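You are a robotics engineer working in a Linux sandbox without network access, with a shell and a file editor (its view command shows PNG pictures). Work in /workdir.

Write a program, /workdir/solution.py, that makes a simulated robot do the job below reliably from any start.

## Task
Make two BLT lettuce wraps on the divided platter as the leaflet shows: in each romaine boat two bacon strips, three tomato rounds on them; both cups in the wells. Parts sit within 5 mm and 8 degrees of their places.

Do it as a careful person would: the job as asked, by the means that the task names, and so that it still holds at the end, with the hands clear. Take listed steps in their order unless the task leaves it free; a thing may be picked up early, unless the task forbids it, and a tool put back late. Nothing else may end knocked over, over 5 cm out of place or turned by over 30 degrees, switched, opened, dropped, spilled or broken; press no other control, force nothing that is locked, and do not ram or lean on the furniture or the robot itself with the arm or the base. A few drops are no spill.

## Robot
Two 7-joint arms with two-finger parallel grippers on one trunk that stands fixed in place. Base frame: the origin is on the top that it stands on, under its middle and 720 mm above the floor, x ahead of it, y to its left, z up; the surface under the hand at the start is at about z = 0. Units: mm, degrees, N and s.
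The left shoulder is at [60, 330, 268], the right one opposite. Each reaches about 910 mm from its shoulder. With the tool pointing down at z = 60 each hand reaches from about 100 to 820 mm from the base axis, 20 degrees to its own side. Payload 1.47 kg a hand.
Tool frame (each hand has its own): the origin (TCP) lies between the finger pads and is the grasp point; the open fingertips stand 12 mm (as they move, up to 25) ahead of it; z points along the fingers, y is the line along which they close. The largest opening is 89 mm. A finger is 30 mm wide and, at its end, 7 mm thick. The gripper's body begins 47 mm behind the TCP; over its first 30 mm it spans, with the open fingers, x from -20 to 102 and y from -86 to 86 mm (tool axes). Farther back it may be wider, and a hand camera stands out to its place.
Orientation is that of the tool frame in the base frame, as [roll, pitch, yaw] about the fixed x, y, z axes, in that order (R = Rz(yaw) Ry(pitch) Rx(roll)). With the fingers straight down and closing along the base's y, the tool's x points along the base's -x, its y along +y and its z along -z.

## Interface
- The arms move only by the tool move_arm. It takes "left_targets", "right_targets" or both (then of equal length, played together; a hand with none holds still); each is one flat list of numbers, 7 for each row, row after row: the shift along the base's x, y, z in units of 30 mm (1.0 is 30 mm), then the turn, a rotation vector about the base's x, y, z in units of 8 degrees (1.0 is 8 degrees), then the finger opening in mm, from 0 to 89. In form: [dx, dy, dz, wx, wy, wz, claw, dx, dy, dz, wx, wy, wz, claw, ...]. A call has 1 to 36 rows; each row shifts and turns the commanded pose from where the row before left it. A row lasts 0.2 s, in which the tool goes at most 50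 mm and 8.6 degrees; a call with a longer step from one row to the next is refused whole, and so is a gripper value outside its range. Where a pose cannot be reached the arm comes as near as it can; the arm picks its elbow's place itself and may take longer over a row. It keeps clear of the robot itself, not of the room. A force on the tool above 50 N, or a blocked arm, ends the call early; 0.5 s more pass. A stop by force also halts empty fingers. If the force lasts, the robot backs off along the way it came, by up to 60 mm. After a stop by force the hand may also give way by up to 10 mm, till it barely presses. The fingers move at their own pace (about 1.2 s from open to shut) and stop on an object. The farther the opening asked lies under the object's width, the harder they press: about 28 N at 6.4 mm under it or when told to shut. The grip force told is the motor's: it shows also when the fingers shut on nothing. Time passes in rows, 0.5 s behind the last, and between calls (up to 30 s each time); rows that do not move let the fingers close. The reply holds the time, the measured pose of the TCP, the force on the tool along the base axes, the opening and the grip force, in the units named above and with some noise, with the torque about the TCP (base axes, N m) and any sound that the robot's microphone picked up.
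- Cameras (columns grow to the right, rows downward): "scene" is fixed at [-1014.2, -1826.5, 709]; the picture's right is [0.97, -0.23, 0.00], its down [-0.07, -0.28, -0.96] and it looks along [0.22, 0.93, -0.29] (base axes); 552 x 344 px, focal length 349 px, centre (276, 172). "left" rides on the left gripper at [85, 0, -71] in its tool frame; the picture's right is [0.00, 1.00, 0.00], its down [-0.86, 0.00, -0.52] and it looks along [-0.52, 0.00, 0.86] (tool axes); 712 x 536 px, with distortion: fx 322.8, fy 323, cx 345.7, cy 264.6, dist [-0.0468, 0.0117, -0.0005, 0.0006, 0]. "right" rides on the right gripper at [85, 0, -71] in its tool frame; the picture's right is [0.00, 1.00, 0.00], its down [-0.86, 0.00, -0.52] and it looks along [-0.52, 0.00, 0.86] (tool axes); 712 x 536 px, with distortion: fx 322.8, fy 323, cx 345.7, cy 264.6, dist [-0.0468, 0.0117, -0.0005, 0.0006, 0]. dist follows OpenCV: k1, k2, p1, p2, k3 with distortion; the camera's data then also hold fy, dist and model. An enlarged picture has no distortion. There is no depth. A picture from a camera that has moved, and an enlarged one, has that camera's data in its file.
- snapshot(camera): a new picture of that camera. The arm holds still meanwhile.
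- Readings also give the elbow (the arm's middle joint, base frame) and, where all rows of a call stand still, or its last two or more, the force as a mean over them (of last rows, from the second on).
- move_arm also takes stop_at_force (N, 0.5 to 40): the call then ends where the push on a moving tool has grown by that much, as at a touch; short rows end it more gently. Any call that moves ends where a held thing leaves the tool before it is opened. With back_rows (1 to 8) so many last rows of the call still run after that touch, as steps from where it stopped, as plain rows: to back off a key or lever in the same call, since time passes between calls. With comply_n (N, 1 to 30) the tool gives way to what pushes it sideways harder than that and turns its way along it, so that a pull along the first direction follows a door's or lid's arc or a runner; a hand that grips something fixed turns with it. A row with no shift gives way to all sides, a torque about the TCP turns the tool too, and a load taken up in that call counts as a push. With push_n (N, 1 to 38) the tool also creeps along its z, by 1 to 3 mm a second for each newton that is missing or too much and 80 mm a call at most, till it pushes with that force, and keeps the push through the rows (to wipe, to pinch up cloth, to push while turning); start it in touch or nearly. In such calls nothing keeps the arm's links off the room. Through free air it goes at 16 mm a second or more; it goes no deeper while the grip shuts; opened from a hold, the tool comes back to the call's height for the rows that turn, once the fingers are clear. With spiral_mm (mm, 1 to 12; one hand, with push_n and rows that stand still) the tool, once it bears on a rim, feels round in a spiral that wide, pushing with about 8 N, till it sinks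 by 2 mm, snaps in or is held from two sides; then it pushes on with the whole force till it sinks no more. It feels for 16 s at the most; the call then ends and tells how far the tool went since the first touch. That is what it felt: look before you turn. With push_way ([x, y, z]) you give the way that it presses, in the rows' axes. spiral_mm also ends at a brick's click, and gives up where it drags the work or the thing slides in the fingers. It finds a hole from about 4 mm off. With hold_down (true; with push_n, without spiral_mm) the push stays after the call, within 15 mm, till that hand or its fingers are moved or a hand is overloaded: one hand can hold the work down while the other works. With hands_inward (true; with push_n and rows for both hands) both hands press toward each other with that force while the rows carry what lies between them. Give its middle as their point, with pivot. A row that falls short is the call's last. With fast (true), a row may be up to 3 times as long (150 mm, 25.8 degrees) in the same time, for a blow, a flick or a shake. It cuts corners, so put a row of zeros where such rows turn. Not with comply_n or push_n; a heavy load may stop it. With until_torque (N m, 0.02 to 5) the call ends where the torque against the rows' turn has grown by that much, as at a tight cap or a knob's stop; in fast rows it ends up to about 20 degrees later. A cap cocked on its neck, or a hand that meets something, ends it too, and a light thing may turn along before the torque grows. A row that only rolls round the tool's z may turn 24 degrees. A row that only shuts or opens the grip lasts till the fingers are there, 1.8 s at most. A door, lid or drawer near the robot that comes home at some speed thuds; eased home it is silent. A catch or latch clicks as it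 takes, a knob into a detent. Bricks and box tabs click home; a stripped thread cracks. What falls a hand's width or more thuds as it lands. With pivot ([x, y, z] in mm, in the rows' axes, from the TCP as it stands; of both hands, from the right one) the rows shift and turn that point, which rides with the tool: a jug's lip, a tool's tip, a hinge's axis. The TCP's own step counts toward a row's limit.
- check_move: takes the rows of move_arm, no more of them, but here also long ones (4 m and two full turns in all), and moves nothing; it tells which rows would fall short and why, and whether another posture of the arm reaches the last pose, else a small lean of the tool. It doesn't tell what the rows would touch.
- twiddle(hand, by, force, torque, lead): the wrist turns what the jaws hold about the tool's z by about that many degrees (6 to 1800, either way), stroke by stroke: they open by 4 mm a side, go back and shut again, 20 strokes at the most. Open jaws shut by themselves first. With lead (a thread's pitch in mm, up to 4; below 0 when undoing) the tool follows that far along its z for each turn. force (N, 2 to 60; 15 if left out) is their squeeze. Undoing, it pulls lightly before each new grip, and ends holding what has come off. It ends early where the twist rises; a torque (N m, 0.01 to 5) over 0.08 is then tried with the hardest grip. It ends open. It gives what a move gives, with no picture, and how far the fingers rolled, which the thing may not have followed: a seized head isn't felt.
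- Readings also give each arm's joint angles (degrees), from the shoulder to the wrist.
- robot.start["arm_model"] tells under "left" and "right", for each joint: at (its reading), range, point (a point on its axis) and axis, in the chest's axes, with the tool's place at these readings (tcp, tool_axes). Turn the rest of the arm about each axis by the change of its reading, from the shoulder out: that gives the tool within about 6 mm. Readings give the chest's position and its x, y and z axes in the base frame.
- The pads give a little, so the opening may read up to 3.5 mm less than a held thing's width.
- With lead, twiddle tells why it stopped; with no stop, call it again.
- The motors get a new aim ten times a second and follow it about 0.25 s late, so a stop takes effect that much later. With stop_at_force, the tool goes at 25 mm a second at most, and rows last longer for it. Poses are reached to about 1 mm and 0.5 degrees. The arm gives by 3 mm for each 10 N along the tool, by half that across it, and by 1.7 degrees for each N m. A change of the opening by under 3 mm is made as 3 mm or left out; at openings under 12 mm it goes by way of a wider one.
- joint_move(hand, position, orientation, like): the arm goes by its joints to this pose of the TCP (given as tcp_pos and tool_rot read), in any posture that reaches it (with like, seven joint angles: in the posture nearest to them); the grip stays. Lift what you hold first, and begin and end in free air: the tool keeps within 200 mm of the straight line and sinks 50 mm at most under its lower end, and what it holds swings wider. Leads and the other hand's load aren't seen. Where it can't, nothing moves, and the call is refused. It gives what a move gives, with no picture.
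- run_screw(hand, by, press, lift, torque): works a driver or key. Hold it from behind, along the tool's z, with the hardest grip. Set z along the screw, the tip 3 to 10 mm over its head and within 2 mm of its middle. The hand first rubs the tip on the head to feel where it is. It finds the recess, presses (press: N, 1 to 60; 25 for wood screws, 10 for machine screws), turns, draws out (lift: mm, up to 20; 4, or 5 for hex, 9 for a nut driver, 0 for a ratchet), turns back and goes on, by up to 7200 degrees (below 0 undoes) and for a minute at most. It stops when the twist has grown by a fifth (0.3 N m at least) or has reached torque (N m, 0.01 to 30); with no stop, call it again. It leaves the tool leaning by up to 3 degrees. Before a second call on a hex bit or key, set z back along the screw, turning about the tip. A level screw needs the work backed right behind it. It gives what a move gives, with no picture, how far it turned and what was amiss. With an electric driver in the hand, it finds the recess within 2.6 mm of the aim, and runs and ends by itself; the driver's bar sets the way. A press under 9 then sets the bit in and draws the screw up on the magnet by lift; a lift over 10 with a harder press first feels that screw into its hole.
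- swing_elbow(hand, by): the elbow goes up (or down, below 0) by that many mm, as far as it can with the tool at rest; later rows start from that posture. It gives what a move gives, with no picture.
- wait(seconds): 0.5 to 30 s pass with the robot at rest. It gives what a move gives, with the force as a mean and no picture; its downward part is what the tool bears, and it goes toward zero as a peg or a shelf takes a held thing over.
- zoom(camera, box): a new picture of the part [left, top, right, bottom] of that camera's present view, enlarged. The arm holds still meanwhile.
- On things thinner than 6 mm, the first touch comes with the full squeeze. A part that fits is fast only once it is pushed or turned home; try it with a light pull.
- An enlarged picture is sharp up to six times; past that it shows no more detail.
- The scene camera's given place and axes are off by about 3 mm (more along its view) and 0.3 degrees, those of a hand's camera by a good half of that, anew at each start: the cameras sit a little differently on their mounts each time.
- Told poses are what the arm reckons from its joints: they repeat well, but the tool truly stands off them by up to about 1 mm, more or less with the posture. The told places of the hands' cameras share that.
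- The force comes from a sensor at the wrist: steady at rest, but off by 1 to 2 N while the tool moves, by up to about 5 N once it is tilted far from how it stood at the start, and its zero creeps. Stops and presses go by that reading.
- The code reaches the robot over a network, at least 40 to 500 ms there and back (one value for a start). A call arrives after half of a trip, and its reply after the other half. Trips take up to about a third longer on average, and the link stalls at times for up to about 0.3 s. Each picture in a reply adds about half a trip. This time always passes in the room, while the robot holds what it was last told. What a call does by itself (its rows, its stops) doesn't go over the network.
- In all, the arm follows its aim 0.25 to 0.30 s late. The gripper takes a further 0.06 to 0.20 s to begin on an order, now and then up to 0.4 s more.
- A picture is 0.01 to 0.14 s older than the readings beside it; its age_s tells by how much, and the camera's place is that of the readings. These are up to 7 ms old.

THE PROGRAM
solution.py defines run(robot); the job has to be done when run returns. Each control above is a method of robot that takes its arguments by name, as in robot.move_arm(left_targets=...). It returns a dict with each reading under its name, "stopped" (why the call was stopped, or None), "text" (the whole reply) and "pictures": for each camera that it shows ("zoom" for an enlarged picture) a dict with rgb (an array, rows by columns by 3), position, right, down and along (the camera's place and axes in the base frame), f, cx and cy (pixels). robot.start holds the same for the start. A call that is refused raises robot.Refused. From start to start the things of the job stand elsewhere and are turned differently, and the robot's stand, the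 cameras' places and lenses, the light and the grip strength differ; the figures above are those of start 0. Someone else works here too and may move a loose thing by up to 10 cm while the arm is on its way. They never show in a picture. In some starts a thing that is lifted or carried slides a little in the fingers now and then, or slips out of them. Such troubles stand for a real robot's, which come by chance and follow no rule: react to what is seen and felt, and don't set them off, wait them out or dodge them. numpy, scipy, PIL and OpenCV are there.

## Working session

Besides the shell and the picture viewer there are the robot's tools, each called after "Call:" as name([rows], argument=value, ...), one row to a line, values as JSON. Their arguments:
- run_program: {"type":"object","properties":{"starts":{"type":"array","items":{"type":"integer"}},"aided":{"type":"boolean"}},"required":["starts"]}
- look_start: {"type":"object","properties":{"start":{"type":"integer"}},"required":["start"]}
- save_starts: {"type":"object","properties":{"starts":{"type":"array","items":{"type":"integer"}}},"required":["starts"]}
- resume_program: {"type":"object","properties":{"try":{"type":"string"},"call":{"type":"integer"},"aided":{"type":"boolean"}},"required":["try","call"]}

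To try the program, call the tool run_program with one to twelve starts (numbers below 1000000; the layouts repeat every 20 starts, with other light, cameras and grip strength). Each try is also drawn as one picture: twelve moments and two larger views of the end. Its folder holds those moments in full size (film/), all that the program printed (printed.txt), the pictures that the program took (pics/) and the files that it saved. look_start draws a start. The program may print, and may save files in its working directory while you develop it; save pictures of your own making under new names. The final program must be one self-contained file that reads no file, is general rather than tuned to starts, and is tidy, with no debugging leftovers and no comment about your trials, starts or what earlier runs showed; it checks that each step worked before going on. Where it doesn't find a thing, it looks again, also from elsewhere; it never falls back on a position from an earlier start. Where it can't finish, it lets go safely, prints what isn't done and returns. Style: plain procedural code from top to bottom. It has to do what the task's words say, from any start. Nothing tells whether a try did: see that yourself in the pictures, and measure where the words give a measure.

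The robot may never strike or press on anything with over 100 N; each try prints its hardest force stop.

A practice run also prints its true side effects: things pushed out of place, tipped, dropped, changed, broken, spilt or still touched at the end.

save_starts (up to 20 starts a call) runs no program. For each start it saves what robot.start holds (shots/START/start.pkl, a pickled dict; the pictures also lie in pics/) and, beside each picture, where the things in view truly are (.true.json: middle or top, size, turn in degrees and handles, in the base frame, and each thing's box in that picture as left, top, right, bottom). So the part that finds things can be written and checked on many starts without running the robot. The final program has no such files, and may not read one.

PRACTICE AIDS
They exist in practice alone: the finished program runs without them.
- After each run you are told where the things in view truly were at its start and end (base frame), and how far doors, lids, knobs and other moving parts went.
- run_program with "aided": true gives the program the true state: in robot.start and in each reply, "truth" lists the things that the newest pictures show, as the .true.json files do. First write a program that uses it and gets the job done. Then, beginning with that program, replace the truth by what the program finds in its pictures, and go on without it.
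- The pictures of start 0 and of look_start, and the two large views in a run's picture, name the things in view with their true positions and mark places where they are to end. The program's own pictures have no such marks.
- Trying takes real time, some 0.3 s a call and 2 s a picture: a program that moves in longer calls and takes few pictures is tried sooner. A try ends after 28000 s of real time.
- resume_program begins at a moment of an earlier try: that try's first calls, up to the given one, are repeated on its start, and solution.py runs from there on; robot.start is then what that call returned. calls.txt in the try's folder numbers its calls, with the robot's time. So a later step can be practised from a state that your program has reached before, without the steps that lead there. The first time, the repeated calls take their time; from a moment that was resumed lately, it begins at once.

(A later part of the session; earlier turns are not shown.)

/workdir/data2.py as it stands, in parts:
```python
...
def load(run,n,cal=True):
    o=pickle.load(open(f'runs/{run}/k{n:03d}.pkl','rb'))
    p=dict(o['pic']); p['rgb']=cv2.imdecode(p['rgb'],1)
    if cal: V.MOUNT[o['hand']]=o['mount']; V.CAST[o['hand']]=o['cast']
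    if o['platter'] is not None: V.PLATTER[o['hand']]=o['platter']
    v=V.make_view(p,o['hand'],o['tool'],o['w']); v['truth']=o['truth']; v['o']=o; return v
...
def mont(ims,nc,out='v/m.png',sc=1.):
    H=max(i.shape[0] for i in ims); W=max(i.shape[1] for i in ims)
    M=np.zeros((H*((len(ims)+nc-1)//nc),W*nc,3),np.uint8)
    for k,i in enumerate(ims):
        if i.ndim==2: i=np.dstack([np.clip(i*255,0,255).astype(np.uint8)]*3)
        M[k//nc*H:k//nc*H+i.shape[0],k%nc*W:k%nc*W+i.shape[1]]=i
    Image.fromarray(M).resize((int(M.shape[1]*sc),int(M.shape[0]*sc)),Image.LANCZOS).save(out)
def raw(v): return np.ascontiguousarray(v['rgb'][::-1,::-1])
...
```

```bash
cd /workdir; cat act.py
```

```text
# ---------------------------------------------------------------- moving

SIDE = {"left": 1, "right": -1}
FINGERS_DOWN = np.diag([-1.0, 1.0, -1.0])
ROBOT = {}  # the robot, its last reply, and each hand's ordered opening


class Setback(Exception):
    """A step didn't work as planned; the hand is cleared and the step begun anew."""


def reading(hand, name):
    return ROBOT["reply"][f"{hand}_{name}"]


def tool(hand):
    rot = Rotation.from_euler("xyz", reading(hand, "tool_rot"), degrees=True).as_matrix()
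    return np.array(reading(hand, "tcp_pos"), float), rot


def pointing_down(yaw, pitch=0.0):
    """The tool with its camera looking toward `yaw`; a pitch makes the camera look steeper."""
    return turn([0, 0, yaw]) @ turn([0, pitch, 0]) @ FINGERS_DOWN


def yaw_of(rot):
    return heading_of(rot @ FINGERS_DOWN)


def column(hand):
    """Where the arm's own upright column stands."""
    return np.array(ROBOT["robot"].start["arm_model"][hand]["point"][0][:2], float)


def radius(hand, position):
    return np.linalg.norm(position[..., :2] - column(hand), axis=-1)


def bearing(hand, position):
    dx, dy = position[:2] - column(hand)
    return np.degrees(np.arctan2(dy, dx))


def twist(hand, pose):
    """How far the wrist is rolled from the middle of its range, at which the camera faces the column."""
    return wrap(yaw_of(pose[1]) - bearing(hand, pose[0]) - 180)


def rows_along(hand, goals, step):
    """Rows along straight lines through the goals, rolling the wrist the way that its joint allows."""
    pos, rot = tool(hand)
    wrist = SIDE[hand] * reading(hand, "joint angles")[6]
    rows = []
    for goal_pos, goal_rot in goals:
        yaw, goal_yaw = yaw_of(rot), yaw_of(goal_rot)
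        spin = wrap(goal_yaw - yaw)
        wrist += spin - wrap(bearing(hand, goal_pos) - bearing(hand, pos))
        if abs(wrist) > 190 and abs(spin) > 20:
            spin, wrist = spin - 360 * np.sign(wrist), wrist - 360 * np.sign(wrist)
        lean = turn([0, 0, -yaw]) @ rot
        tip_over = turn_of(turn([0, 0, -goal_yaw]) @ goal_rot @ lean.T)
        count = int(np.ceil(max(1, np.linalg.norm(goal_pos - pos) / step,
                                np.hypot(spin, np.linalg.norm(tip_over)) / 8)))
        for part in np.arange(1, count + 1) / count:
            next_rot = turn([0, 0, yaw + spin * part]) @ turn(tip_over * part) @ lean
            rows.append([*(goal_pos - pos) / count / 30, *turn_of(next_rot @ rot.T) / 8, ROBOT[hand]])
            rot = next_rot
        pos = goal_pos
    return rows


def play(hand, rows, **options):
    """Plays the rows. Returns True if they ended at a touch that was asked for."""
    for first in range(0, len(rows), 36):
        targets = [float(value) for row in rows[first:first + 36] for value in row]
        ROBOT["reply"] = ROBOT["robot"].move_arm(**{f"{hand}_targets": targets}, **options)
        stopped = ROBOT["reply"]["stopped"]
        if stopped and "as was asked" in stopped:
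            return True
        if stopped:
            raise Setback(stopped.split(";")[0])
    return False


def move(hand, *goals, opening=None, step=40, touch=None, within=3.0):
    """Moves through the goals. With `touch` it ends where it meets that force, and returns True then."""
    if opening is not None:
        ROBOT[hand] = opening
    if play(hand, rows_along(hand, goals, step), **({"stop_at_force": touch} if touch else {})):
        return True
    pos, rot = tool(hand)
    if max(np.linalg.norm(pos - goals[-1][0]), np.linalg.norm(turn_of(rot @ goals[-1][1].T))) > within:
        note("short", hand, pos, goals[-1][0], reading(hand, "joint angles"))  #dev
        raise Setback("the arm fell short")
    return False


def set_fingers(hand, opening, rests=1):
    ROBOT[hand] = opening
    play(hand, [[0, 0, 0, 0, 0, 0, opening]] * (1 + rests))


def rise(hand, height, **options):
    pos, rot = tool(hand)
    if pos[2] < height:
        move(hand, (np.r_[pos[:2], height], rot), within=25, **options)


def in_reach(hand, *goals):
    targets = [float(value) for row in rows_along(hand, goals, 45) for value in row]
    return "every row is in reach" in ROBOT["robot"].check_move(**{f"{hand}_targets": targets})["text"]


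def change_posture(hand, roll=0.0, wrist_over=False):
    """Takes the arm's plain posture, high over the table, or the one with the wrist turned over.

    With the wrist turned over the tool comes upright close to the arm's own column.
    """
    rise(hand, 150)
    pos, rot = tool(hand)
    direction = bearing(hand, pos)
    spot = np.r_[column(hand) + turn([0, 0, direction])[:2, 0] * np.clip(radius(hand, pos), 270, 340), 250]
    move(hand, (spot, pointing_down(yaw_of(rot))), within=200)
    roll_joint = SIDE[hand] * roll
    like = [-SIDE[hand] * direction, -35, 0, 140, 0, 70, roll_joint]
    if wrist_over:
        way = 1 if roll_joint >= 0 else -1
        like = [like[0], -15, 0, 130, 170 * way, -62, roll_joint - 172 * way]
    angles = Rotation.from_matrix(pointing_down(direction + 180 + roll)).as_euler("xyz", degrees=True)
    note("posture", hand, wrist_over, reading(hand, "joint angles"))  #dev
    try:
        ROBOT["reply"] = ROBOT["robot"].joint_move(hand=hand, position=spot.tolist(), orientation=angles.tolist(),
                                                   like=[float(angle) for angle in like])
    except ROBOT["robot"].Refused as refusal:
        raise Setback(str(refusal))
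    note("   ->", reading(hand, "joint angles"))  #dev


def posture_is_plain(hand):
    joints = reading(hand, "joint angles")
    return max(abs(joints[2]), abs(joints[4])) < 50


def travel(hand, goal, opening=None):
    """Takes the empty hand to a pose well above the table, in the plain posture."""
    rise(hand, 110)
    if abs(reading(hand, "joint angles")[4]) > 90:
        change_posture(hand)
    move(hand, goal, opening=opening, within=1000)
    if not posture_is_plain(hand) or np.linalg.norm(tool(hand)[0] - goal[0]) > 15:
        change_posture(hand)
        move(hand, goal, within=60)


def park(hand):
    travel(hand, (np.array([300.0, SIDE[hand] * 480, 260]), pointing_down(180)))


def look(hand):
    picture = ROBOT["robot"].snapshot(camera=hand)
    keep(picture, hand)  #dev
    return make_view(picture["pictures"][hand], hand, tool(hand), reading(hand, "gripper_width"))


def overview(hand, x, y):
    travel(hand, (np.array([x, y, 270.0]), pointing_down(180, 15)), opening=89)
    return look(hand)


# ---------------------------------------------------------------- the platter

PLATTER = {}  # its pose as each hand measures it
PLACED = {}   # for each filled place, as a pair of kind and position: the part's pose on the platter


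def platter_in(view):
    """The platter's pose, if the picture shows it."""
    fits = [fit("platter", rough, [view], [10, 10, 3, 0.5, 0.5, 5]) for rough in search("platter", view)[:2]]
    pose, quality = max(fits, key=lambda result: result[1], default=(None, 0))
    note("platter", pose, quality)  #dev
    return level([*pose[0][:2], 7], heading_of(pose[1])) if quality > 0.88 else None


def find_platter(hand):
    for x in (370, 300, 440):
        for y in (60, -80, 200, 340):
            pose = platter_in(overview(hand, x, SIDE[hand] * y))
            if pose is not None:
                return pose
    raise Setback("the platter isn't to be seen")


def calibrate(hand, pose):
    """Finds the camera's true mount and its colour cast from three views of the empty platter."""
    views = []
    for roll in (-100, 0, 100):
        rot = pointing_down(bearing(hand, pose[0]) + 180 + roll, 12)
        travel(hand, (np.r_[pose[0][:2] + 10 * rot[:2, 0], 190], rot), opening=89)
        views.append(look(hand))
    pose, quality = fit("platter", pose, views, [20, 20, 0.1, 0.05, 0.05, 5], with_mount=True)
    note("calibrated", hand, pose, quality, MOUNT[hand])  #dev
    if quality < 0.8:
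        MOUNT[hand] = np.zeros(6)
        raise Setback("the views of the platter don't agree")
    floor = carried(pose, [(a, b, -1) for a in range(-90, 91, 10) for b in (-120, -100, -80, 80, 100, 120)])
    colours = np.vstack([sample(view["log"], project(view, floor)[None])[0] for view in views])
    seen = np.hstack([sample(view["free"], project(view, floor)[None])[0] for view in views]) > 0.9
    colours = colours[seen & (colours.max(axis=1) < np.log(252))]
    if len(colours) > 20:
        CAST[hand] = np.median(colours - colours[:, 1:2], axis=0)
    PLATTER[hand] = pose


def follow_platter(hand, view, covers=()):
    """Checks in a picture that the platter is where it was, and follows it if it has slid a little."""
    view = without(view, [*covers, *((kind, compose(PLATTER[hand], pose)) for (kind, _), pose in PLACED.items())])
    pose, quality = fit("platter", PLATTER[hand], [view], [3, 3, 0.1, 0.05, 0.05, 1.5])
    slid = np.linalg.norm(carried(pose, SHAPE["platter"]) - carried(PLATTER[hand], SHAPE["platter"]), axis=1).max()
    note("follow %.2f %.2f" % (quality, slid), pose[0] - PLATTER[hand][0])  #dev
    if quality > 0.8 and slid > 2.5:
        PLATTER[hand] = pose
    return quality > 0.6


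def leaflet_overlap(hand, points):
    """How deep points reach into the room that is left free for the leaflet, leaning behind the platter."""
    a, b, z = ((points - PLATTER[hand][0]) @ PLATTER[hand][1]).T
    return max(0.0, np.minimum(a - 155 - 0.65 * z, 340 - abs(b)).max())


def on_platter(hand, position, margin=10):
    a, b, _ = PLATTER[hand][1].T @ (position - PLATTER[hand][0]).T
    return (abs(a) < 113 + margin) & (abs(b) < 147 + margin)


# ---------------------------------------------------------------- picking up

# Half the height, the openings to come down with, to grip and to let go, and the grip force wanted.
HALF_HEIGHT = {"boat": 13, "bacon": 2, "tomato": 4, "pickle": 16.5, "sauce": 16.5}
OPEN = {"boat": 89, "bacon": 36, "tomato": 49, "pickle": 70, "sauce": 70}
SHUT = {"boat": 76.5, "bacon": 25.5, "tomato": 34.5, "pickle": 54, "sauce": 54}
LET_GO = {"boat": 89, "bacon": 31, "tomato": 44, "pickle": 64, "sauce": 64}
SQUEEZE = {"boat": (3.5, 8), "bacon": (1.5, 6), "tomato": (1.5, 5.5), "pickle": (3, 20), "sauce": (3, 20)}
LONG = ("boat", "bacon")
FLAT = ("bacon", "tomato")
CLOSE_IN = 200  # nearer to the column than this, the plain posture can't hold the tool upright
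HAND_CORNERS = np.array([(x, y, z) for x in (-20, 115) for y in (-86, 86) for z in (-47, -90)])


def grip_point(kind, pose):
    """Where the TCP is to be: a boat is held toward its stem, where it fits the fingers, a cup by its rim."""
    if kind == "boat":
        return carried(pose, [-55, 0, 14])
    if kind in FLAT:
        return pose[0] + [0, 0, tip_ahead(SHUT[kind]) - HALF_HEIGHT[kind] + 0.5]
    return carried(pose, [0, 0, 15]) + [0, 0, 9]


def loose_parts(hand, kind, view, placed):
    """The parts of that kind in a picture that aren't in their places yet."""
    found = []
    ignored = [compose(PLATTER[hand], pose) for pose in placed]
    for rough in search(kind, view, ignored):
        pose, quality = fit(kind, rough, [view], [10, 10, 2, 8, 8, 8], reaches=(12, 6, 3, 2))
        known = any(np.linalg.norm(pose[0][:2] - other[0][:2]) < 10 for other in ignored)
        note("  seen", kind, pose, quality, known)  #dev
        if quality > 0.55 and not known and radius(hand, pose[0]) < 680:
            found.append(pose)
    return found


def find_part(hand, kind, placed, first_at=None):
    """Looks from one place after another for a part. Returns its pose and the picture that shows it."""
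    x, y = PLATTER[hand][0][:2]
    spots = [(x + ahead, y + SIDE[hand] * aside) for ahead in (60, -10, 130) for aside in (310, 190, 430, 0, 550, -150)]
    for spot in ([] if first_at is None else [first_at]) + spots:
        view = overview(hand, *spot)
        found = [pose for pose in loose_parts(hand, kind, view, placed)
                 if not leaflet_overlap(hand, pose[0][None] * [1, 1, 0])]
        if found:
            return min(found, key=lambda pose: (not on_platter(hand, pose[0]), needs_moving_out(hand, kind, pose),
                                                np.linalg.norm(pose[0][:2] - spot))), view
    return None, None


def needs_moving_out(hand, kind, pose):
    """Whether a part lies too near the column or too aslant to be taken straight to its place."""
    return radius(hand, grip_point(kind, pose)) < CLOSE_IN or (kind not in LONG and tilt_of(pose[1]) > 11)


def choose_yaw(hand, kind, pose, view, avoid):
    """The turn of the hand that leaves most room for the fingers and suits the arm."""
    point = grip_point(kind, pose)
    grid, _, clutter = clutter_plan(view, pose[0][2] + HALF_HEIGHT[kind] / 2)
    pads = [(x, side * (OPEN[kind] / 2 + y), 0) for x in range(-16, 17, 4) for y in (2, 5, 8, 11) for side in (-1, 1)]
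    costs = {}
    for yaw in [heading_of(pose[1]), heading_of(pose[1]) + 180] if kind in LONG else range(0, 360, 10):
        grasp = point, pointing_down(yaw)
        cells = (carried(grasp, pads)[:, :2] - grid[0, 0]) / CELL
        roll = abs(twist(hand, grasp))
        cost = 100 * sample(clutter, cells[None, :, ::-1]).mean() + abs(wrap(yaw - 180)) / 12
        cost += 5 * leaflet_overlap(hand, carried(grasp, HAND_CORNERS)) + 5 * max(0, roll - 140)
        cost += sum(30 * np.cos(np.radians(yaw - tried)) ** 8 for tried in avoid)
        if radius(hand, point) < CLOSE_IN:
            cost += max(0, roll - 40) + 3 * max(0, 10 - roll)
        if kind not in LONG and tilt_of(pose[1]) > 8:
            cost += 300 * abs(pose[1][:, 2] @ grasp[1][:, 1])
        costs[yaw] = cost
    return min(costs, key=costs.get)


def grasp_pose(hand, kind, pose, yaw, lean):
    """The tool's pose for the grip, square to a long part, and leaning toward the column by `lean`."""
    point, rot = grip_point(kind, pose), pointing_down(yaw)
    if kind in LONG:
        end = 0 if abs(wrap(yaw - heading_of(pose[1]))) < 90 else 180
        square = pose[1] if 4 < tilt_of(pose[1]) < 25 else turn([0, 0, heading_of(pose[1])])
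        rot = square @ pointing_down(end)
    leaning = turn(turn([0, 0, bearing(hand, point)])[:, 1] * lean) @ rot
    return point + (rot - leaning)[:, 2] * (tip_ahead(SHUT[kind]) if kind in FLAT else 9), leaning


def lowest_tip(pose, opening):
    return carried(pose, [(x, y, tip_ahead(opening)) for x in (-15, 15)
                          for y in (-opening / 2 - 7, opening / 2 + 7)])[:, 2].min()


def with_tips_at(pose, opening, height):
    return raised(pose, height - lowest_tip(pose, opening))


def measure_again(hand, kind, pose, views):
    """Adds a picture from where the hand is, and refines the part's pose with it."""
    views.append(look(hand))
    pose, _ = fit(kind, pose, views, [10, 10, 6, 10, 10, 8])
    alone, quality = fit(kind, pose, views[-1:], [1, 1, 0.5, 2, 2, 1], reaches=(2.5,))
    note("measured", kind, pose, quality, off=(kind, pose))  #dev
    if quality < 0.5:
        raise Setback(f"the {kind} isn't where it was seen")
    return pose


def come_down_round(hand, kind, pose, yaw, views):
    """Lowers the open fingers round a part, looking again on the way. Returns the part's pose."""
    opening, half, lean = OPEN[kind], HALF_HEIGHT[kind], 0
    grasp = grasp_pose(hand, kind, pose, yaw, lean)
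    if radius(hand, grasp[0]) < CLOSE_IN:
        change_posture(hand, twist(hand, grasp), wrist_over=True)
        while lean < 20 and not in_reach(hand, raised(grasp, 80), raised(grasp, -4)):
            lean += 4
            grasp = grasp_pose(hand, kind, pose, yaw, lean)
        note("lean", lean)  #dev
    above = with_tips_at(grasp, opening, max(60, pose[0][2] + half + 35))
    move(hand, raised(above, 60), above, opening=opening, within=8)
    pose = measure_again(hand, kind, pose, views)
    top = pose[0][2] + half + SHAPE[kind][:, 1].max() * np.sin(np.radians(tilt_of(pose[1])))
    grasp = grasp_pose(hand, kind, pose, yaw, lean)
    if move(hand, with_tips_at(grasp, opening, top + 7), step=4, touch=3):
        raise Setback(f"something is in the way over the {kind}")
    pose = measure_again(hand, kind, pose, views)
    grasp = grasp_pose(hand, kind, pose, yaw, lean)
    move(hand, with_tips_at(grasp, opening, top + 5), step=4)
    if kind not in FLAT:
        if move(hand, grasp, step=1.5, touch=2.5):
            raise Setback(f"a finger met the {kind} or its neighbour")
        return pose
    touched = move(hand, with_tips_at(grasp, opening, pose[0][2] - half - 3), step=1, touch=2)
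    ground = lowest_tip(tool(hand), opening)
    note("ground %.1f" % ground, touched)  #dev
    if ground > pose[0][2] + half:
        raise Setback(f"a finger met the {kind} or its neighbour")
    if touched:
        move(hand, raised(tool(hand), 0.3 + tip_ahead(SHUT[kind]) - tip_ahead(opening)))
        if tilt_of(pose[1]) < 8 and abs(ground + half - pose[0][2]) < 3:
            pose = level([*pose[0][:2], ground + half - 0.2], heading_of(pose[1]))
    return pose


def close_gently(hand, kind):
    """Grips just hard enough: the food dents easily."""
    low, high = SQUEEZE[kind]
    opening = SHUT[kind]
    for _ in range(3):
        set_fingers(hand, opening, rests=3)
        force = reading(hand, "finger_force")
        note("grip", kind, opening, reading(hand, "gripper_width"), force)  #dev
        if low <= force <= high:
            return
        set_fingers(hand, opening + 5)
        opening += 0.8 if force > high else -0.8
    raise Setback(f"the fingers have no proper hold on the {kind}")


def measure_held(hand, kind, held, doubt):
    """The held part's pose in the tool frame, from a new picture. Returns it with the picture."""
    view = look(hand)
    in_tool = dict(view, camera=relative(tool(hand), view["camera"]))
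    held, quality = fit(kind, held, [in_tool], doubt)
    note("held", kind, held[0], turn_of(held[1] @ FINGERS_DOWN)[:2], quality, reading(hand, "finger_force"), off=(kind, compose(tool(hand), held)))  #dev
    if quality < 0.45:
        raise Setback(f"the {kind} isn't between the fingers")
    return held, view


def pick_up(hand, kind, pose, view, tried):
    """Grips a part. Returns its pose in the tool frame."""
    yaw = choose_yaw(hand, kind, pose, view, tried)
    tried.append(yaw)
    note("PICK", kind, pose, yaw)  #dev
    pose = come_down_round(hand, kind, pose, yaw, [view])
    close_gently(hand, kind)
    position, rot = relative(tool(hand), pose)
    return measure_held(hand, kind, (position * [1, 0, 1], rot), [3, 1, 0.5, 2, 3, 2])[0]


# ---------------------------------------------------------------- setting down

IN_HAND_DOUBT = [1.0, 0.5, 3, 1.5, 6, 1.5]  # a held part may slide or sag between the pads


def tool_pose_for(kind, held, target, yaw):
    """The tool's pose that has the held part level at the target, with the hand turned about as `yaw`."""
    rot = pointing_down(yaw)
    normal = rot @ held[1][:, 2]
    axis = np.cross(normal * np.sign(normal[2]), [0, 0, 1])
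    tilt = tilt_of(rot @ held[1])
    if tilt > (2 if kind == "boat" else 5):
        rot = turn(axis / np.linalg.norm(axis) * min(tilt, 15)) @ rot
    if kind in LONG:
        off = wrap(heading_of(target[1]) - heading_of(rot @ held[1]))
        rot = turn([0, 0, off if kind == "boat" else wrap(2 * off) / 2]) @ rot
    return target[0] - rot @ held[0], rot


def carry(hand, kind, held, goal):
    """Lifts the held part clear of everything on the table and brings it over the goal."""
    clear = 65 if kind == "boat" else 50
    start = tool(hand)
    height = clear + HALF_HEIGHT[kind] - (start[1] @ held[0])[2]
    lifted = np.r_[start[0][:2], max(height, start[0][2] + 15)], start[1]
    move(hand, raised(start, 10), step=5, within=8)
    move(hand, lifted, (np.r_[goal[0][:2], height], goal[1]), step=30)


def let_go(hand, kind):
    set_fingers(hand, LET_GO[kind], rests=2)
    move(hand, raised(tool(hand), 25), step=8, within=8)


def free_spot(hand, kind, pose, view):
    """A bare spot near a part, on a board if there is one, where the plain posture reaches well."""
    grid, uv, clutter = clutter_plan(view, 8)
    room = depth_inside(kind, heading_of(pose[1]), margin=20) > -14
    cost = 3000 * (1 - mean_under(1 - clutter, room)) + np.linalg.norm(grid - pose[0][:2], axis=2)
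    cost += 120 * mean_under(sample(colour_map(view, "wood"), uv), room)
    grip_offset = grip_point(kind, pose)[:2] - pose[0][:2]
    points = np.c_[grid.reshape(-1, 2), np.zeros(cost.size)]
    cost[(radius(hand, grid + grip_offset) < CLOSE_IN + 15) | on_platter(hand, points, 40).reshape(cost.shape)] = np.inf
    note("spot", grid[np.unravel_index(cost.argmin(), cost.shape)], cost.min())  #dev
    return level([*grid[np.unravel_index(cost.argmin(), cost.shape)], 8 + HALF_HEIGHT[kind]], heading_of(pose[1]))


def lower_and_let_go(hand, kind, goal):
    """Lowers the held part till it meets what is under it, whatever height that has."""
    if not move(hand, raised(goal, 8), step=4, touch=3):
        move(hand, raised(goal, -12), step=1, touch=2)
    let_go(hand, kind)


def move_out(hand, kind, held, spot):
    """Lays the held part flat on a spot, from where it can be taken anew."""
    yaw = yaw_of(tool(hand)[1])
    if kind not in LONG:
        yaw += wrap(bearing(hand, spot[0]) - bearing(hand, tool(hand)[0]))
    goal = tool_pose_for(kind, held, spot, yaw)
    carry(hand, kind, held, goal)
    lower_and_let_go(hand, kind, goal)


def set_down(hand, kind, held, aim):
    """Brings the held part to `aim`, a pose on the platter, and lets it go there."""
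    def goal():
        pose = tool_pose_for(kind, held, compose(PLATTER[hand], aim), heading_of(PLATTER[hand][1]) + 180)
        # Food is let go just above its bed, so that the fingers stay off the boat's sloping walls.
        tips = {"bacon": 22.5}.get(kind, 17)
        return raised(pose, max(0, tips - lowest_tip(pose, SHUT[kind])))

    carry(hand, kind, held, goal())
    held, view = measure_held(hand, kind, held, IN_HAND_DOUBT)
    if not follow_platter(hand, view, [(kind, compose(tool(hand), held))]):
        note("PLATTER NOT SEEN")  #dev
    move(hand, raised(goal(), 25), raised(goal(), 12), step=10)
    held, _ = measure_held(hand, kind, held, IN_HAND_DOUBT)
    move(hand, raised(goal(), 8), step=4)
    touched = move(hand, raised(goal(), 0 if kind in FLAT else -1.5), step=1.3, touch=2.5)
    note("down", touched, tool(hand)[0] - goal()[0], reading(hand, "force"), reading(hand, "joint angles"))  #dev
    let_go(hand, kind)


# ---------------------------------------------------------------- the job

def plan(first_side):
    """The leaflet's places, in its order: kind, and position from the platter's middle."""
    lanes = [96 * first_side, -96 * first_side]
    places = [("boat", (0, -b, 12)) for b in lanes]
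    places += [("bacon", (3, b + side * 14, 4)) for b in lanes for side in (1, -1)]
    places += [("tomato", (a, b, 10)) for b in lanes for a in (3, -38, 44)]
    return places + [("pickle", (52, 0, 15.5)), ("sauce", (-52, 0, 15.5))]


def aim_for(kind, place):
    """Where to set a part: at its place, in line with its boat, and just clear of its neighbours."""
    aim = np.array(place, float)
    for (other_kind, other_place), pose in PLACED.items():
        apart = aim - other_place
        if other_kind == "boat" and kind in FLAT and abs(apart[1]) < 30:
            aim[:2] += (carried(pose, apart) - aim)[:2] / 2
            if kind == "bacon":
                aim[1] += 0.8 * np.sign(apart[1])
    axis, gap = {"bacon": (1, 29.3), "tomato": (0, 42.3)}.get(kind, (0, 0))
    for (other_kind, _), pose in PLACED.items():
        apart = aim - pose[0]
        if other_kind == kind and np.linalg.norm(apart[:2]) < gap:
            aim[axis] += np.sign(apart[axis]) * min(gap - abs(apart[axis]), 2.5)
    return level(aim)


def measure_placed(hand, kind, place):
    """A part's pose on the platter, near its place; None if it isn't there."""
    for ahead, aside in ((15, 0), (-25, -40), (40, 40)):
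        spot = carried(PLATTER[hand], [place[0] / 2 + ahead, 0.8 * place[1] + aside, 150])
        rise(hand, 110)
        move(hand, (spot, pointing_down(heading_of(PLATTER[hand][1]) + 180, 10)), opening=89, within=20)
        view = look(hand)
        follow_platter(hand, view, [(kind, compose(PLATTER[hand], level(place)))])
        pose, quality = fit(kind, compose(PLATTER[hand], level(place)), [view], [5, 5, 0.5, 3, 3, 5])
        note("placed", kind, relative(PLATTER[hand], pose)[0] - place, heading_of(relative(PLATTER[hand], pose)[1]), tilt_of(pose[1]), quality, off=(kind, pose), true_place=place)  #dev
        if quality > 0.65:
            return relative(PLATTER[hand], pose)
    return None


def sits_well(kind, place, pose):
    if pose is None:
        return False
    turned = abs(heading_of(pose[1])) if kind in LONG else 0
    return np.linalg.norm(pose[0][:2] - place[:2]) < (3.3 if kind == "boat" else 3.8) \
        and turned < (3.5 if kind == "boat" else 6) and tilt_of(pose[1]) < 7


def clear_hand(hand, kind):
    """After a setback: lays down what the hand may still hold, and lifts the hand."""
    if reading(hand, "finger_force") > 1.2 and reading(hand, "gripper_width") > SHUT[kind] - 5:
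        pos, rot = tool(hand)
        move(hand, (np.r_[pos[:2], 18], rot), step=1.5, touch=2, within=100)
    if ROBOT[hand] < LET_GO[kind]:
        set_fingers(hand, LET_GO[kind])
    rise(hand, 110, step=15)


def fill_place(hand, kind, place):
    """Gets a part of that kind to the place. Returns its pose there, or None if that can't be done."""
    placed = [pose for (other_kind, _), pose in PLACED.items() if other_kind == kind]
    first_at, tried = None, []
    for _ in range(8):
        try:
            pose, view = find_part(hand, kind, placed, first_at)
            if pose is None:
                return None
            first_at = None
            held = pick_up(hand, kind, pose, view, tried)
            tried.clear()
            if needs_moving_out(hand, kind, pose) and not on_platter(hand, pose[0]):
                move_out(hand, kind, held, free_spot(hand, kind, pose, view))
                continue
            set_down(hand, kind, held, aim_for(kind, place))
            pose = measure_placed(hand, kind, place)
            if sits_well(kind, place, pose):
                return pose
            raise Setback(f"the {kind} doesn't sit in its place")
        except Setback as setback:
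            print(f"{kind}: {setback}; trying again")
            first_at = np.clip(tool(hand)[0][:2] + [50, 0], [320, -650], [430, 650])
            clear_hand(hand, kind)
    return None


def run(robot):
    ROBOT.update(robot=robot, reply=robot.start, left=89, right=89)
    park("left")
    calibrate("right", find_platter("right"))
    park("right")
    calibrate("left", PLATTER["right"])
    hand = "left"
    for kind, place in plan(1):
        if hand != ("right" if kind in FLAT else "left"):
            park(hand)
            hand = "right" if kind in FLAT else "left"
        pose = fill_place(hand, kind, place)
        if pose is None:
            print("not done:", kind, place)
            break
        PLACED[kind, place] = pose
    overview(hand, PLATTER[hand][0][0] + 40, PLATTER[hand][0][1])
    final()  #dev
```

```bash
cd /workdir; cat data2.py; ls runs | tail -40; ls start0 start0/pics; df -h . | tail -1
```

```text
import pickle,glob,numpy as np,cv2
from PIL import Image
import importlib.util,sys
def mod():
    src=open('vis.py').read()+open('act.py').read()
    import types
    m=types.ModuleType('S'); m.note=lambda *a,**k:None; m.keep=m.note; m.final=m.note
    exec(compile(src,'S','exec'),m.__dict__); return m
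V=mod()
NAME={'romaine boat':'boat','crisp bacon strip':'bacon','roma tomato round':'tomato','pickle cup':'pickle','special sauce cup':'sauce','divided platter':'platter'}
def load(run,n,cal=True):
    o=pickle.load(open(f'runs/{run}/k{n:03d}.pkl','rb'))
    p=dict(o['pic']); p['rgb']=cv2.imdecode(p['rgb'],1)
    if cal: V.MOUNT[o['hand']]=o['mount']; V.CAST[o['hand']]=o['cast']
    if o['platter'] is not None: V.PLATTER[o['hand']]=o['platter']
    v=V.make_view(p,o['hand'],o['tool'],o['w']); v['truth']=o['truth']; v['o']=o; return v
def things(v,kind): return [t for t in v['truth'] if NAME.get(t['name'])==kind]
def tpose(t): return np.array(t['centre'],float),V.turn([0,0,t['yaw']+90])
def mont(ims,nc,out='v/m.png',sc=1.):
    H=max(i.shape[0] for i in ims); W=max(i.shape[1] for i in ims)
    M=np.zeros((H*((len(ims)+nc-1)//nc),W*nc,3),np.uint8)
    for k,i in enumerate(ims):
        if i.ndim==2: i=np.dstack([np.clip(i*255,0,255).astype(np.uint8)]*3)
        M[k//nc*H:k//nc*H+i.shape[0],k%nc*W:k%nc*W+i.shape[1]]=i
    Image.fromarray(M).resize((int(M.shape[1]*sc),int(M.shape[0]*sc)),Image.LANCZOS).save(out)
def raw(v): return np.ascontiguousarray(v['rgb'][::-1,::-1])
def overlay(v,kind,pose,reach=3,crop=None,z=1,g=0.8):
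    im=cv2.resize(((v['rgb']/255.)**g*255).astype(np.uint8),None,fx=z,fy=z,interpolation=cv2.INTER_CUBIC)
    P,_=V.outline(v,kind,pose,150); uv=V.project(v,P@pose[1].T+pose[0])
    f=lambda u:tuple(int(round((a+.5)*z-.5)) for a in u)
    e=V.find_edges(v,kind,pose,reach)
    for u,w in zip(e['uv'],e['weight']):
        if w>0: cv2.circle(im,f(u),2 if w>.5 else 1,(255,0,255),-1)
    for u in uv: cv2.circle(im,f(u),1,(0,255,255),-1)
    if crop:
        c=f((uv.min(0)+uv.max(0))/2); im=cv2.copyMakeBorder(im,999,999,999,999,0)[999+c[1]-crop:999+c[1]+crop,999+c[0]-crop:999+c[0]+crop]
    return np.ascontiguousarray(im[::-1,::-1])
006_start1
007_start14
008_start7
009_start27
009_start29
009_start7
010_start40
010_start41
010_start42
010_start43
010_start44
010_start45
010_start46
010_start48
010_start50
010_start51
010_start57
010_start58
011_start1
012_start1
012_start12
012_start7
013_start1
013_start12
013_start7
014_start7
015_start7
016_start7
017_start7
018_start7
019_start26
019_start27
019_start32
019_start46
019_start52
020_start26
020_start27
020_start32
020_start46
020_start52
start0:
pics

start0/pics:
000_left.json
000_left.png
000_right.json
000_right.png
000_scene.json
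000_scene.png
/dev/vda        252G  3.3G   78G   5% /
```

View /workdir/start0/pics/000_left.png

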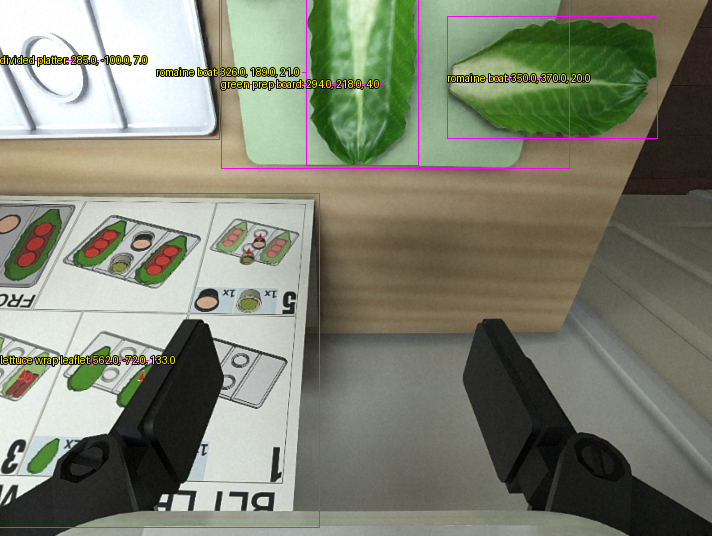

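```bash
cd /workdir; grep -n -E "tomato|PRINT" runs/019_start27/log.txt | grep -v "seen" | cut -c1-200 | head -80
```

```text
103: 259.7 #50 PICK tomato [319.0 -247.7 12.1] h0 t6 120
104: 263.3 #51 measured tomato [319.3 -247.7 12.6] h1 t4 1.00 | err [0.3 -0.7 0.6] t0
105: 266.3 #52 measured tomato [319.0 -247.6 11.6] h4 t3 1.00 | err [-0.0 -0.6 -0.4] t0
107: 275.3 #52 PRINT tomato: stopped in row 4 (right hand): the held thing left the tool; trying again
120: 282.4 #53 PICK tomato [319.1 -247.9 12.1] h0 t3 240
121: 286.2 #54 measured tomato [319.3 -247.9 12.1] h1 t3 1.00 | err [0.3 -0.9 0.1] t0
122: 289.3 #55 measured tomato [319.2 -248.0 11.6] h4 t2 1.00 | err [0.2 -1.0 -0.4] t0
124: 298.3 #55 PRINT tomato: stopped in row 4 (right hand): the held thing left the tool; trying again
137: 304.2 #56 PICK tomato [319.7 -247.9 12.0] h0 t6 210
138: 307.3 #57 measured tomato [319.4 -247.9 11.0] h4 t6 1.00 | err [-0.6 -0.9 -1.0] t0
139: 310.6 #58 measured tomato [319.5 -248.0 11.1] h0 t2 0.97 | err [-0.5 -1.0 -0.9] t0
141: 318.2 #58 grip tomato 34.50 35.20 0.00
142: 321.6 #58 grip tomato 33.70 33.60 0.90
143: 324.9 #58 grip tomato 32.90 32.80 0.60
144: 326.3 #58 PRINT tomato: the fingers have no proper hold on the tomato; trying again
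158: 331.3 #59 PICK tomato [320.6 -249.8 12.0] h0 t7 150
159: 334.4 #60 measured tomato [320.8 -249.8 12.3] h1 t5 1.00 | err [-0.2 -0.8 0.3] t0
160: 337.4 #61 measured tomato [320.6 -249.7 11.6] h-1 t3 1.00 | err [-0.4 -0.7 -0.4] t0
162: 341.7 #61 PRINT tomato: a finger met the tomato or its neighbour; trying again
176: 345.3 #62 PICK tomato [320.7 -250.3 12.0] h0 t6 100
177: 349.5 #63 measured tomato [320.8 -250.2 12.4] h5 t5 1.00 | err [-0.2 -1.2 0.4] t0
178: 352.6 #64 measured tomato [320.7 -250.2 12.1] h1 t4 1.00 | err [-0.3 -1.2 0.1] t0
180: 361.5 #64 grip tomato 34.50 34.40 2.50
181: 361.5 #65 held tomato [-0.2 -0.0 21.4] [-0.2 -0.0] 0.93 2.50 | err [0.6 -0.8 -0.1] t0
182: 367.1 #66 held tomato [-0.5 -0.0 21.5] [-0.4 0.3] 0.82 2.10 | err [0.5 -0.3 -0.5] t1
184: 369.0 #67 held tomato [-0.7 0.2 21.5] [-1.6 -0.2] 0.80 1.40 | err [0.4 -0.7 -0.4] t0
187: 379.1 #68 placed tomato [-1.2 -1.0 0.0] 0.20 2.22 1.00 | err [-0.2 -0.9 0.0] t0 TRUE [-1.0 -1.0 0.0] y-11
198: 382.7 #69 PICK tomato [317.1 -302.8 12.0] h0 t4 210
199: 385.7 #70 measured tomato [316.6 -302.9 10.8] h-0 t1 1.00 | err [-0.4 -0.9 -1.2] t0
200: 388.9 #71 measured tomato [316.7 -302.8 11.2] h-0 t0 0.99 | err [-0.3 -0.8 -0.8] t0
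202: 397.6 #71 PRINT tomato: stopped in row 4 (right hand): the held thing left the tool; trying again
213: 404.2 #72 PICK tomato [317.5 -303.2 12.0] h-0 t4 150
214: 407.3 #73 measured tomato [317.5 -303.1 11.7] h-0 t3 1.00 | err [-0.5 -1.1 -0.3] t0
215: 410.4 #74 measured tomato [317.4 -303.0 11.2] h-0 t2 1.00 | err [-0.6 -1.0 -0.8] t0
217: 418.7 #74 grip tomato 34.50 35.50 2.00
218: 418.7 #75 held tomato [0.2 0.4 21.6] [-0.7 -0.4] 0.93 2.00 | err [0.5 -0.5 -0.3] t0
219: 424.6 #76 held tomato [-0.2 0.3 21.3] [-0.8 -0.4] 0.88 2.30 | err [0.4 -1.2 -0.7] t1
222: 426.4 #77 held tomato [-0.4 0.3 23.0] [-2.3 -0.7] 0.83 1.90 | err [-0.2 -0.9 -1.7] t0
225: 436.4 #78 placed tomato [-1.8 -1.3 0.0] 0.03 1.09 0.86 | err [1.3 -1.2 -0.0] t0 TRUE [-3.0 -1.0 0.0] y-60
236: 439.9 #79 PICK tomato [317.1 -374.3 12.0] h1 t1 240
237: 443.5 #80 measured tomato [317.6 -374.0 12.5] h0 t3 1.00 | err [0.6 -1.0 0.5] t0
238: 446.6 #81 measured tomato [317.0 -374.4 11.1] h1 t1 1.00 | err [0.0 -1.4 -0.9] t0
240: 455.1 #81 grip tomato 34.50 34.70 2.80
241: 455.1 #82 held tomato [0.9 -0.1 21.6] [-0.1 -0.2] 0.88 2.80 | err [-0.2 -0.5 -0.2] t0
242: 461.5 #83 held tomato [0.9 -0.1 22.4] [1.0 -0.9] 0.57 3.30 | err [0.3 0.1 -1.1] t0
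244: 463.5 #84 held tomato [0.6 -0.1 21.8] [-1.1 0.3] 0.35 2.50 | err [-0.1 -0.3 -0.1] t0
245: 463.5 #84 PRINT tomato: the tomato isn't between the fingers; trying again
251: 472.2 #85 PICK tomato [226.5 -175.7 12.2] h0 t1 130
252: 476.2 #86 measured tomato [226.4 -175.3 12.4] h6 t2 1.00 | err [0.4 -1.3 0.4] t0
253: 479.3 #87 measured tomato [226.6 -175.3 12.5] h11 t2 1.00 | err [0.6 -1.3 0.5] t0
255: 488.2 #87 PRINT tomato: stopped in row 4 (right hand): the held thing left the tool; trying again
260: 495.2 #88 PICK tomato [377.6 147.6 12.2] h0 t4 230
261: 498.8 #89 measured tomato [378.2 143.1 16.5] h1 t4 0.88 | err [-0.8 -1.9 -0.5] t0
262: 501.7 #90 measured tomato [378.1 143.1 16.5] h1 t4 0.76 | err [-0.9 -1.9 -0.5] t0
264: 508.9 #90 grip tomato 34.50 34.70 0.20
265: 512.2 #90 grip tomato 33.70 33.90 0.20
266: 515.4 #90 grip tomato 32.90 33.30 0.00
267: 516.9 #90 PRINT tomato: the fingers have no proper hold on the tomato; trying again
273: 523.4 #91 PICK tomato [227.1 -175.7 12.2] h0 t3 100
274: 527.6 #92 measured tomato [227.2 -175.2 12.7] h9 t4 0.96 | err [1.2 -1.2 0.7] t0
275: 530.7 #93 measured tomato [226.8 -175.1 12.5] h17 t2 0.99 | err [0.8 -1.1 0.5] t0
277: 539.5 #93 grip tomato 34.50 34.40 1.60
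278: 539.5 #94 held tomato [-0.6 0.2 21.1] [0.4 0.1] 0.82 1.60 | err [0.1 -0.7 -0.4] t0
279: 544.8 #95 held tomato [-0.9 0.2 19.5] [-1.1 -1.5] 0.46 1.90 | err [1.1 -0.7 0.9] t0
281: 546.6 #96 held tomato [-1.3 0.3 18.4] [4.4 4.6] 0.47 1.80 | err [0.6 -1.1 2.1] t0
284: 556.5 #97 placed tomato [-4.3 -1.1 0.0] 0.01 1.10 0.65 | err [-4.2 0.2 0.0] t0 TRUE [0.0 -2.0 0.0] y-150
285: 556.5 #97 PRINT tomato: the tomato doesn't sit in its place; trying again
299: 562.8 #99 PICK tomato [248.0 -308.2 12.1] h-0 t3 200
303: 573.2 #100 measured tomato [248.3 -308.1 12.2] h-0 t4 1.00 | err [0.3 -1.1 0.2] t0
304: 576.4 #101 measured tomato [248.1 -308.1 11.5] h0 t1 1.00 | err [0.1 -1.1 -0.5] t0
306: 585.3 #101 PRINT tomato: stopped in row 4 (right hand): the held thing left the tool; trying again
313: 598.5 #102 PICK tomato [248.3 -308.4 12.0] h-0 t8 230
317: 607.3 #103 measured tomato [248.1 -308.5 10.8] h-7 t7 1.00 | err [0.1 -0.5 -1.2] t0
318: 610.5 #104 measured tomato [248.4 -308.6 11.2] h-17 t4 1.00 | err [0.4 -0.6 -0.8] t0
320: 619.0 #104 grip tomato 34.50 34.40 2.00
321: 619.0 #105 held tomato [1.0 0.6 20.7] [-0.5 0.9] 0.85 2.00 | err [1.2 -0.6 -0.0] t0
333: 640.8 #106 PICK tomato [297.0 -340.6 12.0] h0 t5 200
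334: 643.9 #107 measured tomato [295.7 -340.9 9.2] h7 t6 1.00 | err [-1.3 -1.9 -2.8] t0
335: 647.2 #108 measured tomato [296.4 -340.6 10.5] h3 t5 1.00 | err [-0.6 -1.6 -1.5] t0
337: 655.6 #108 grip tomato 34.50 34.40 1.80
```

```bash
cd /workdir; cat > t.py <<'E'
from data2 import *
ims=[]
for n in (83,84,95,96,97,110):
    v=load('019_start27',n); ims.append(raw(v))
mont(ims,3,sc=0.8)
E
python3 t.py
```

```text
(no output)
```

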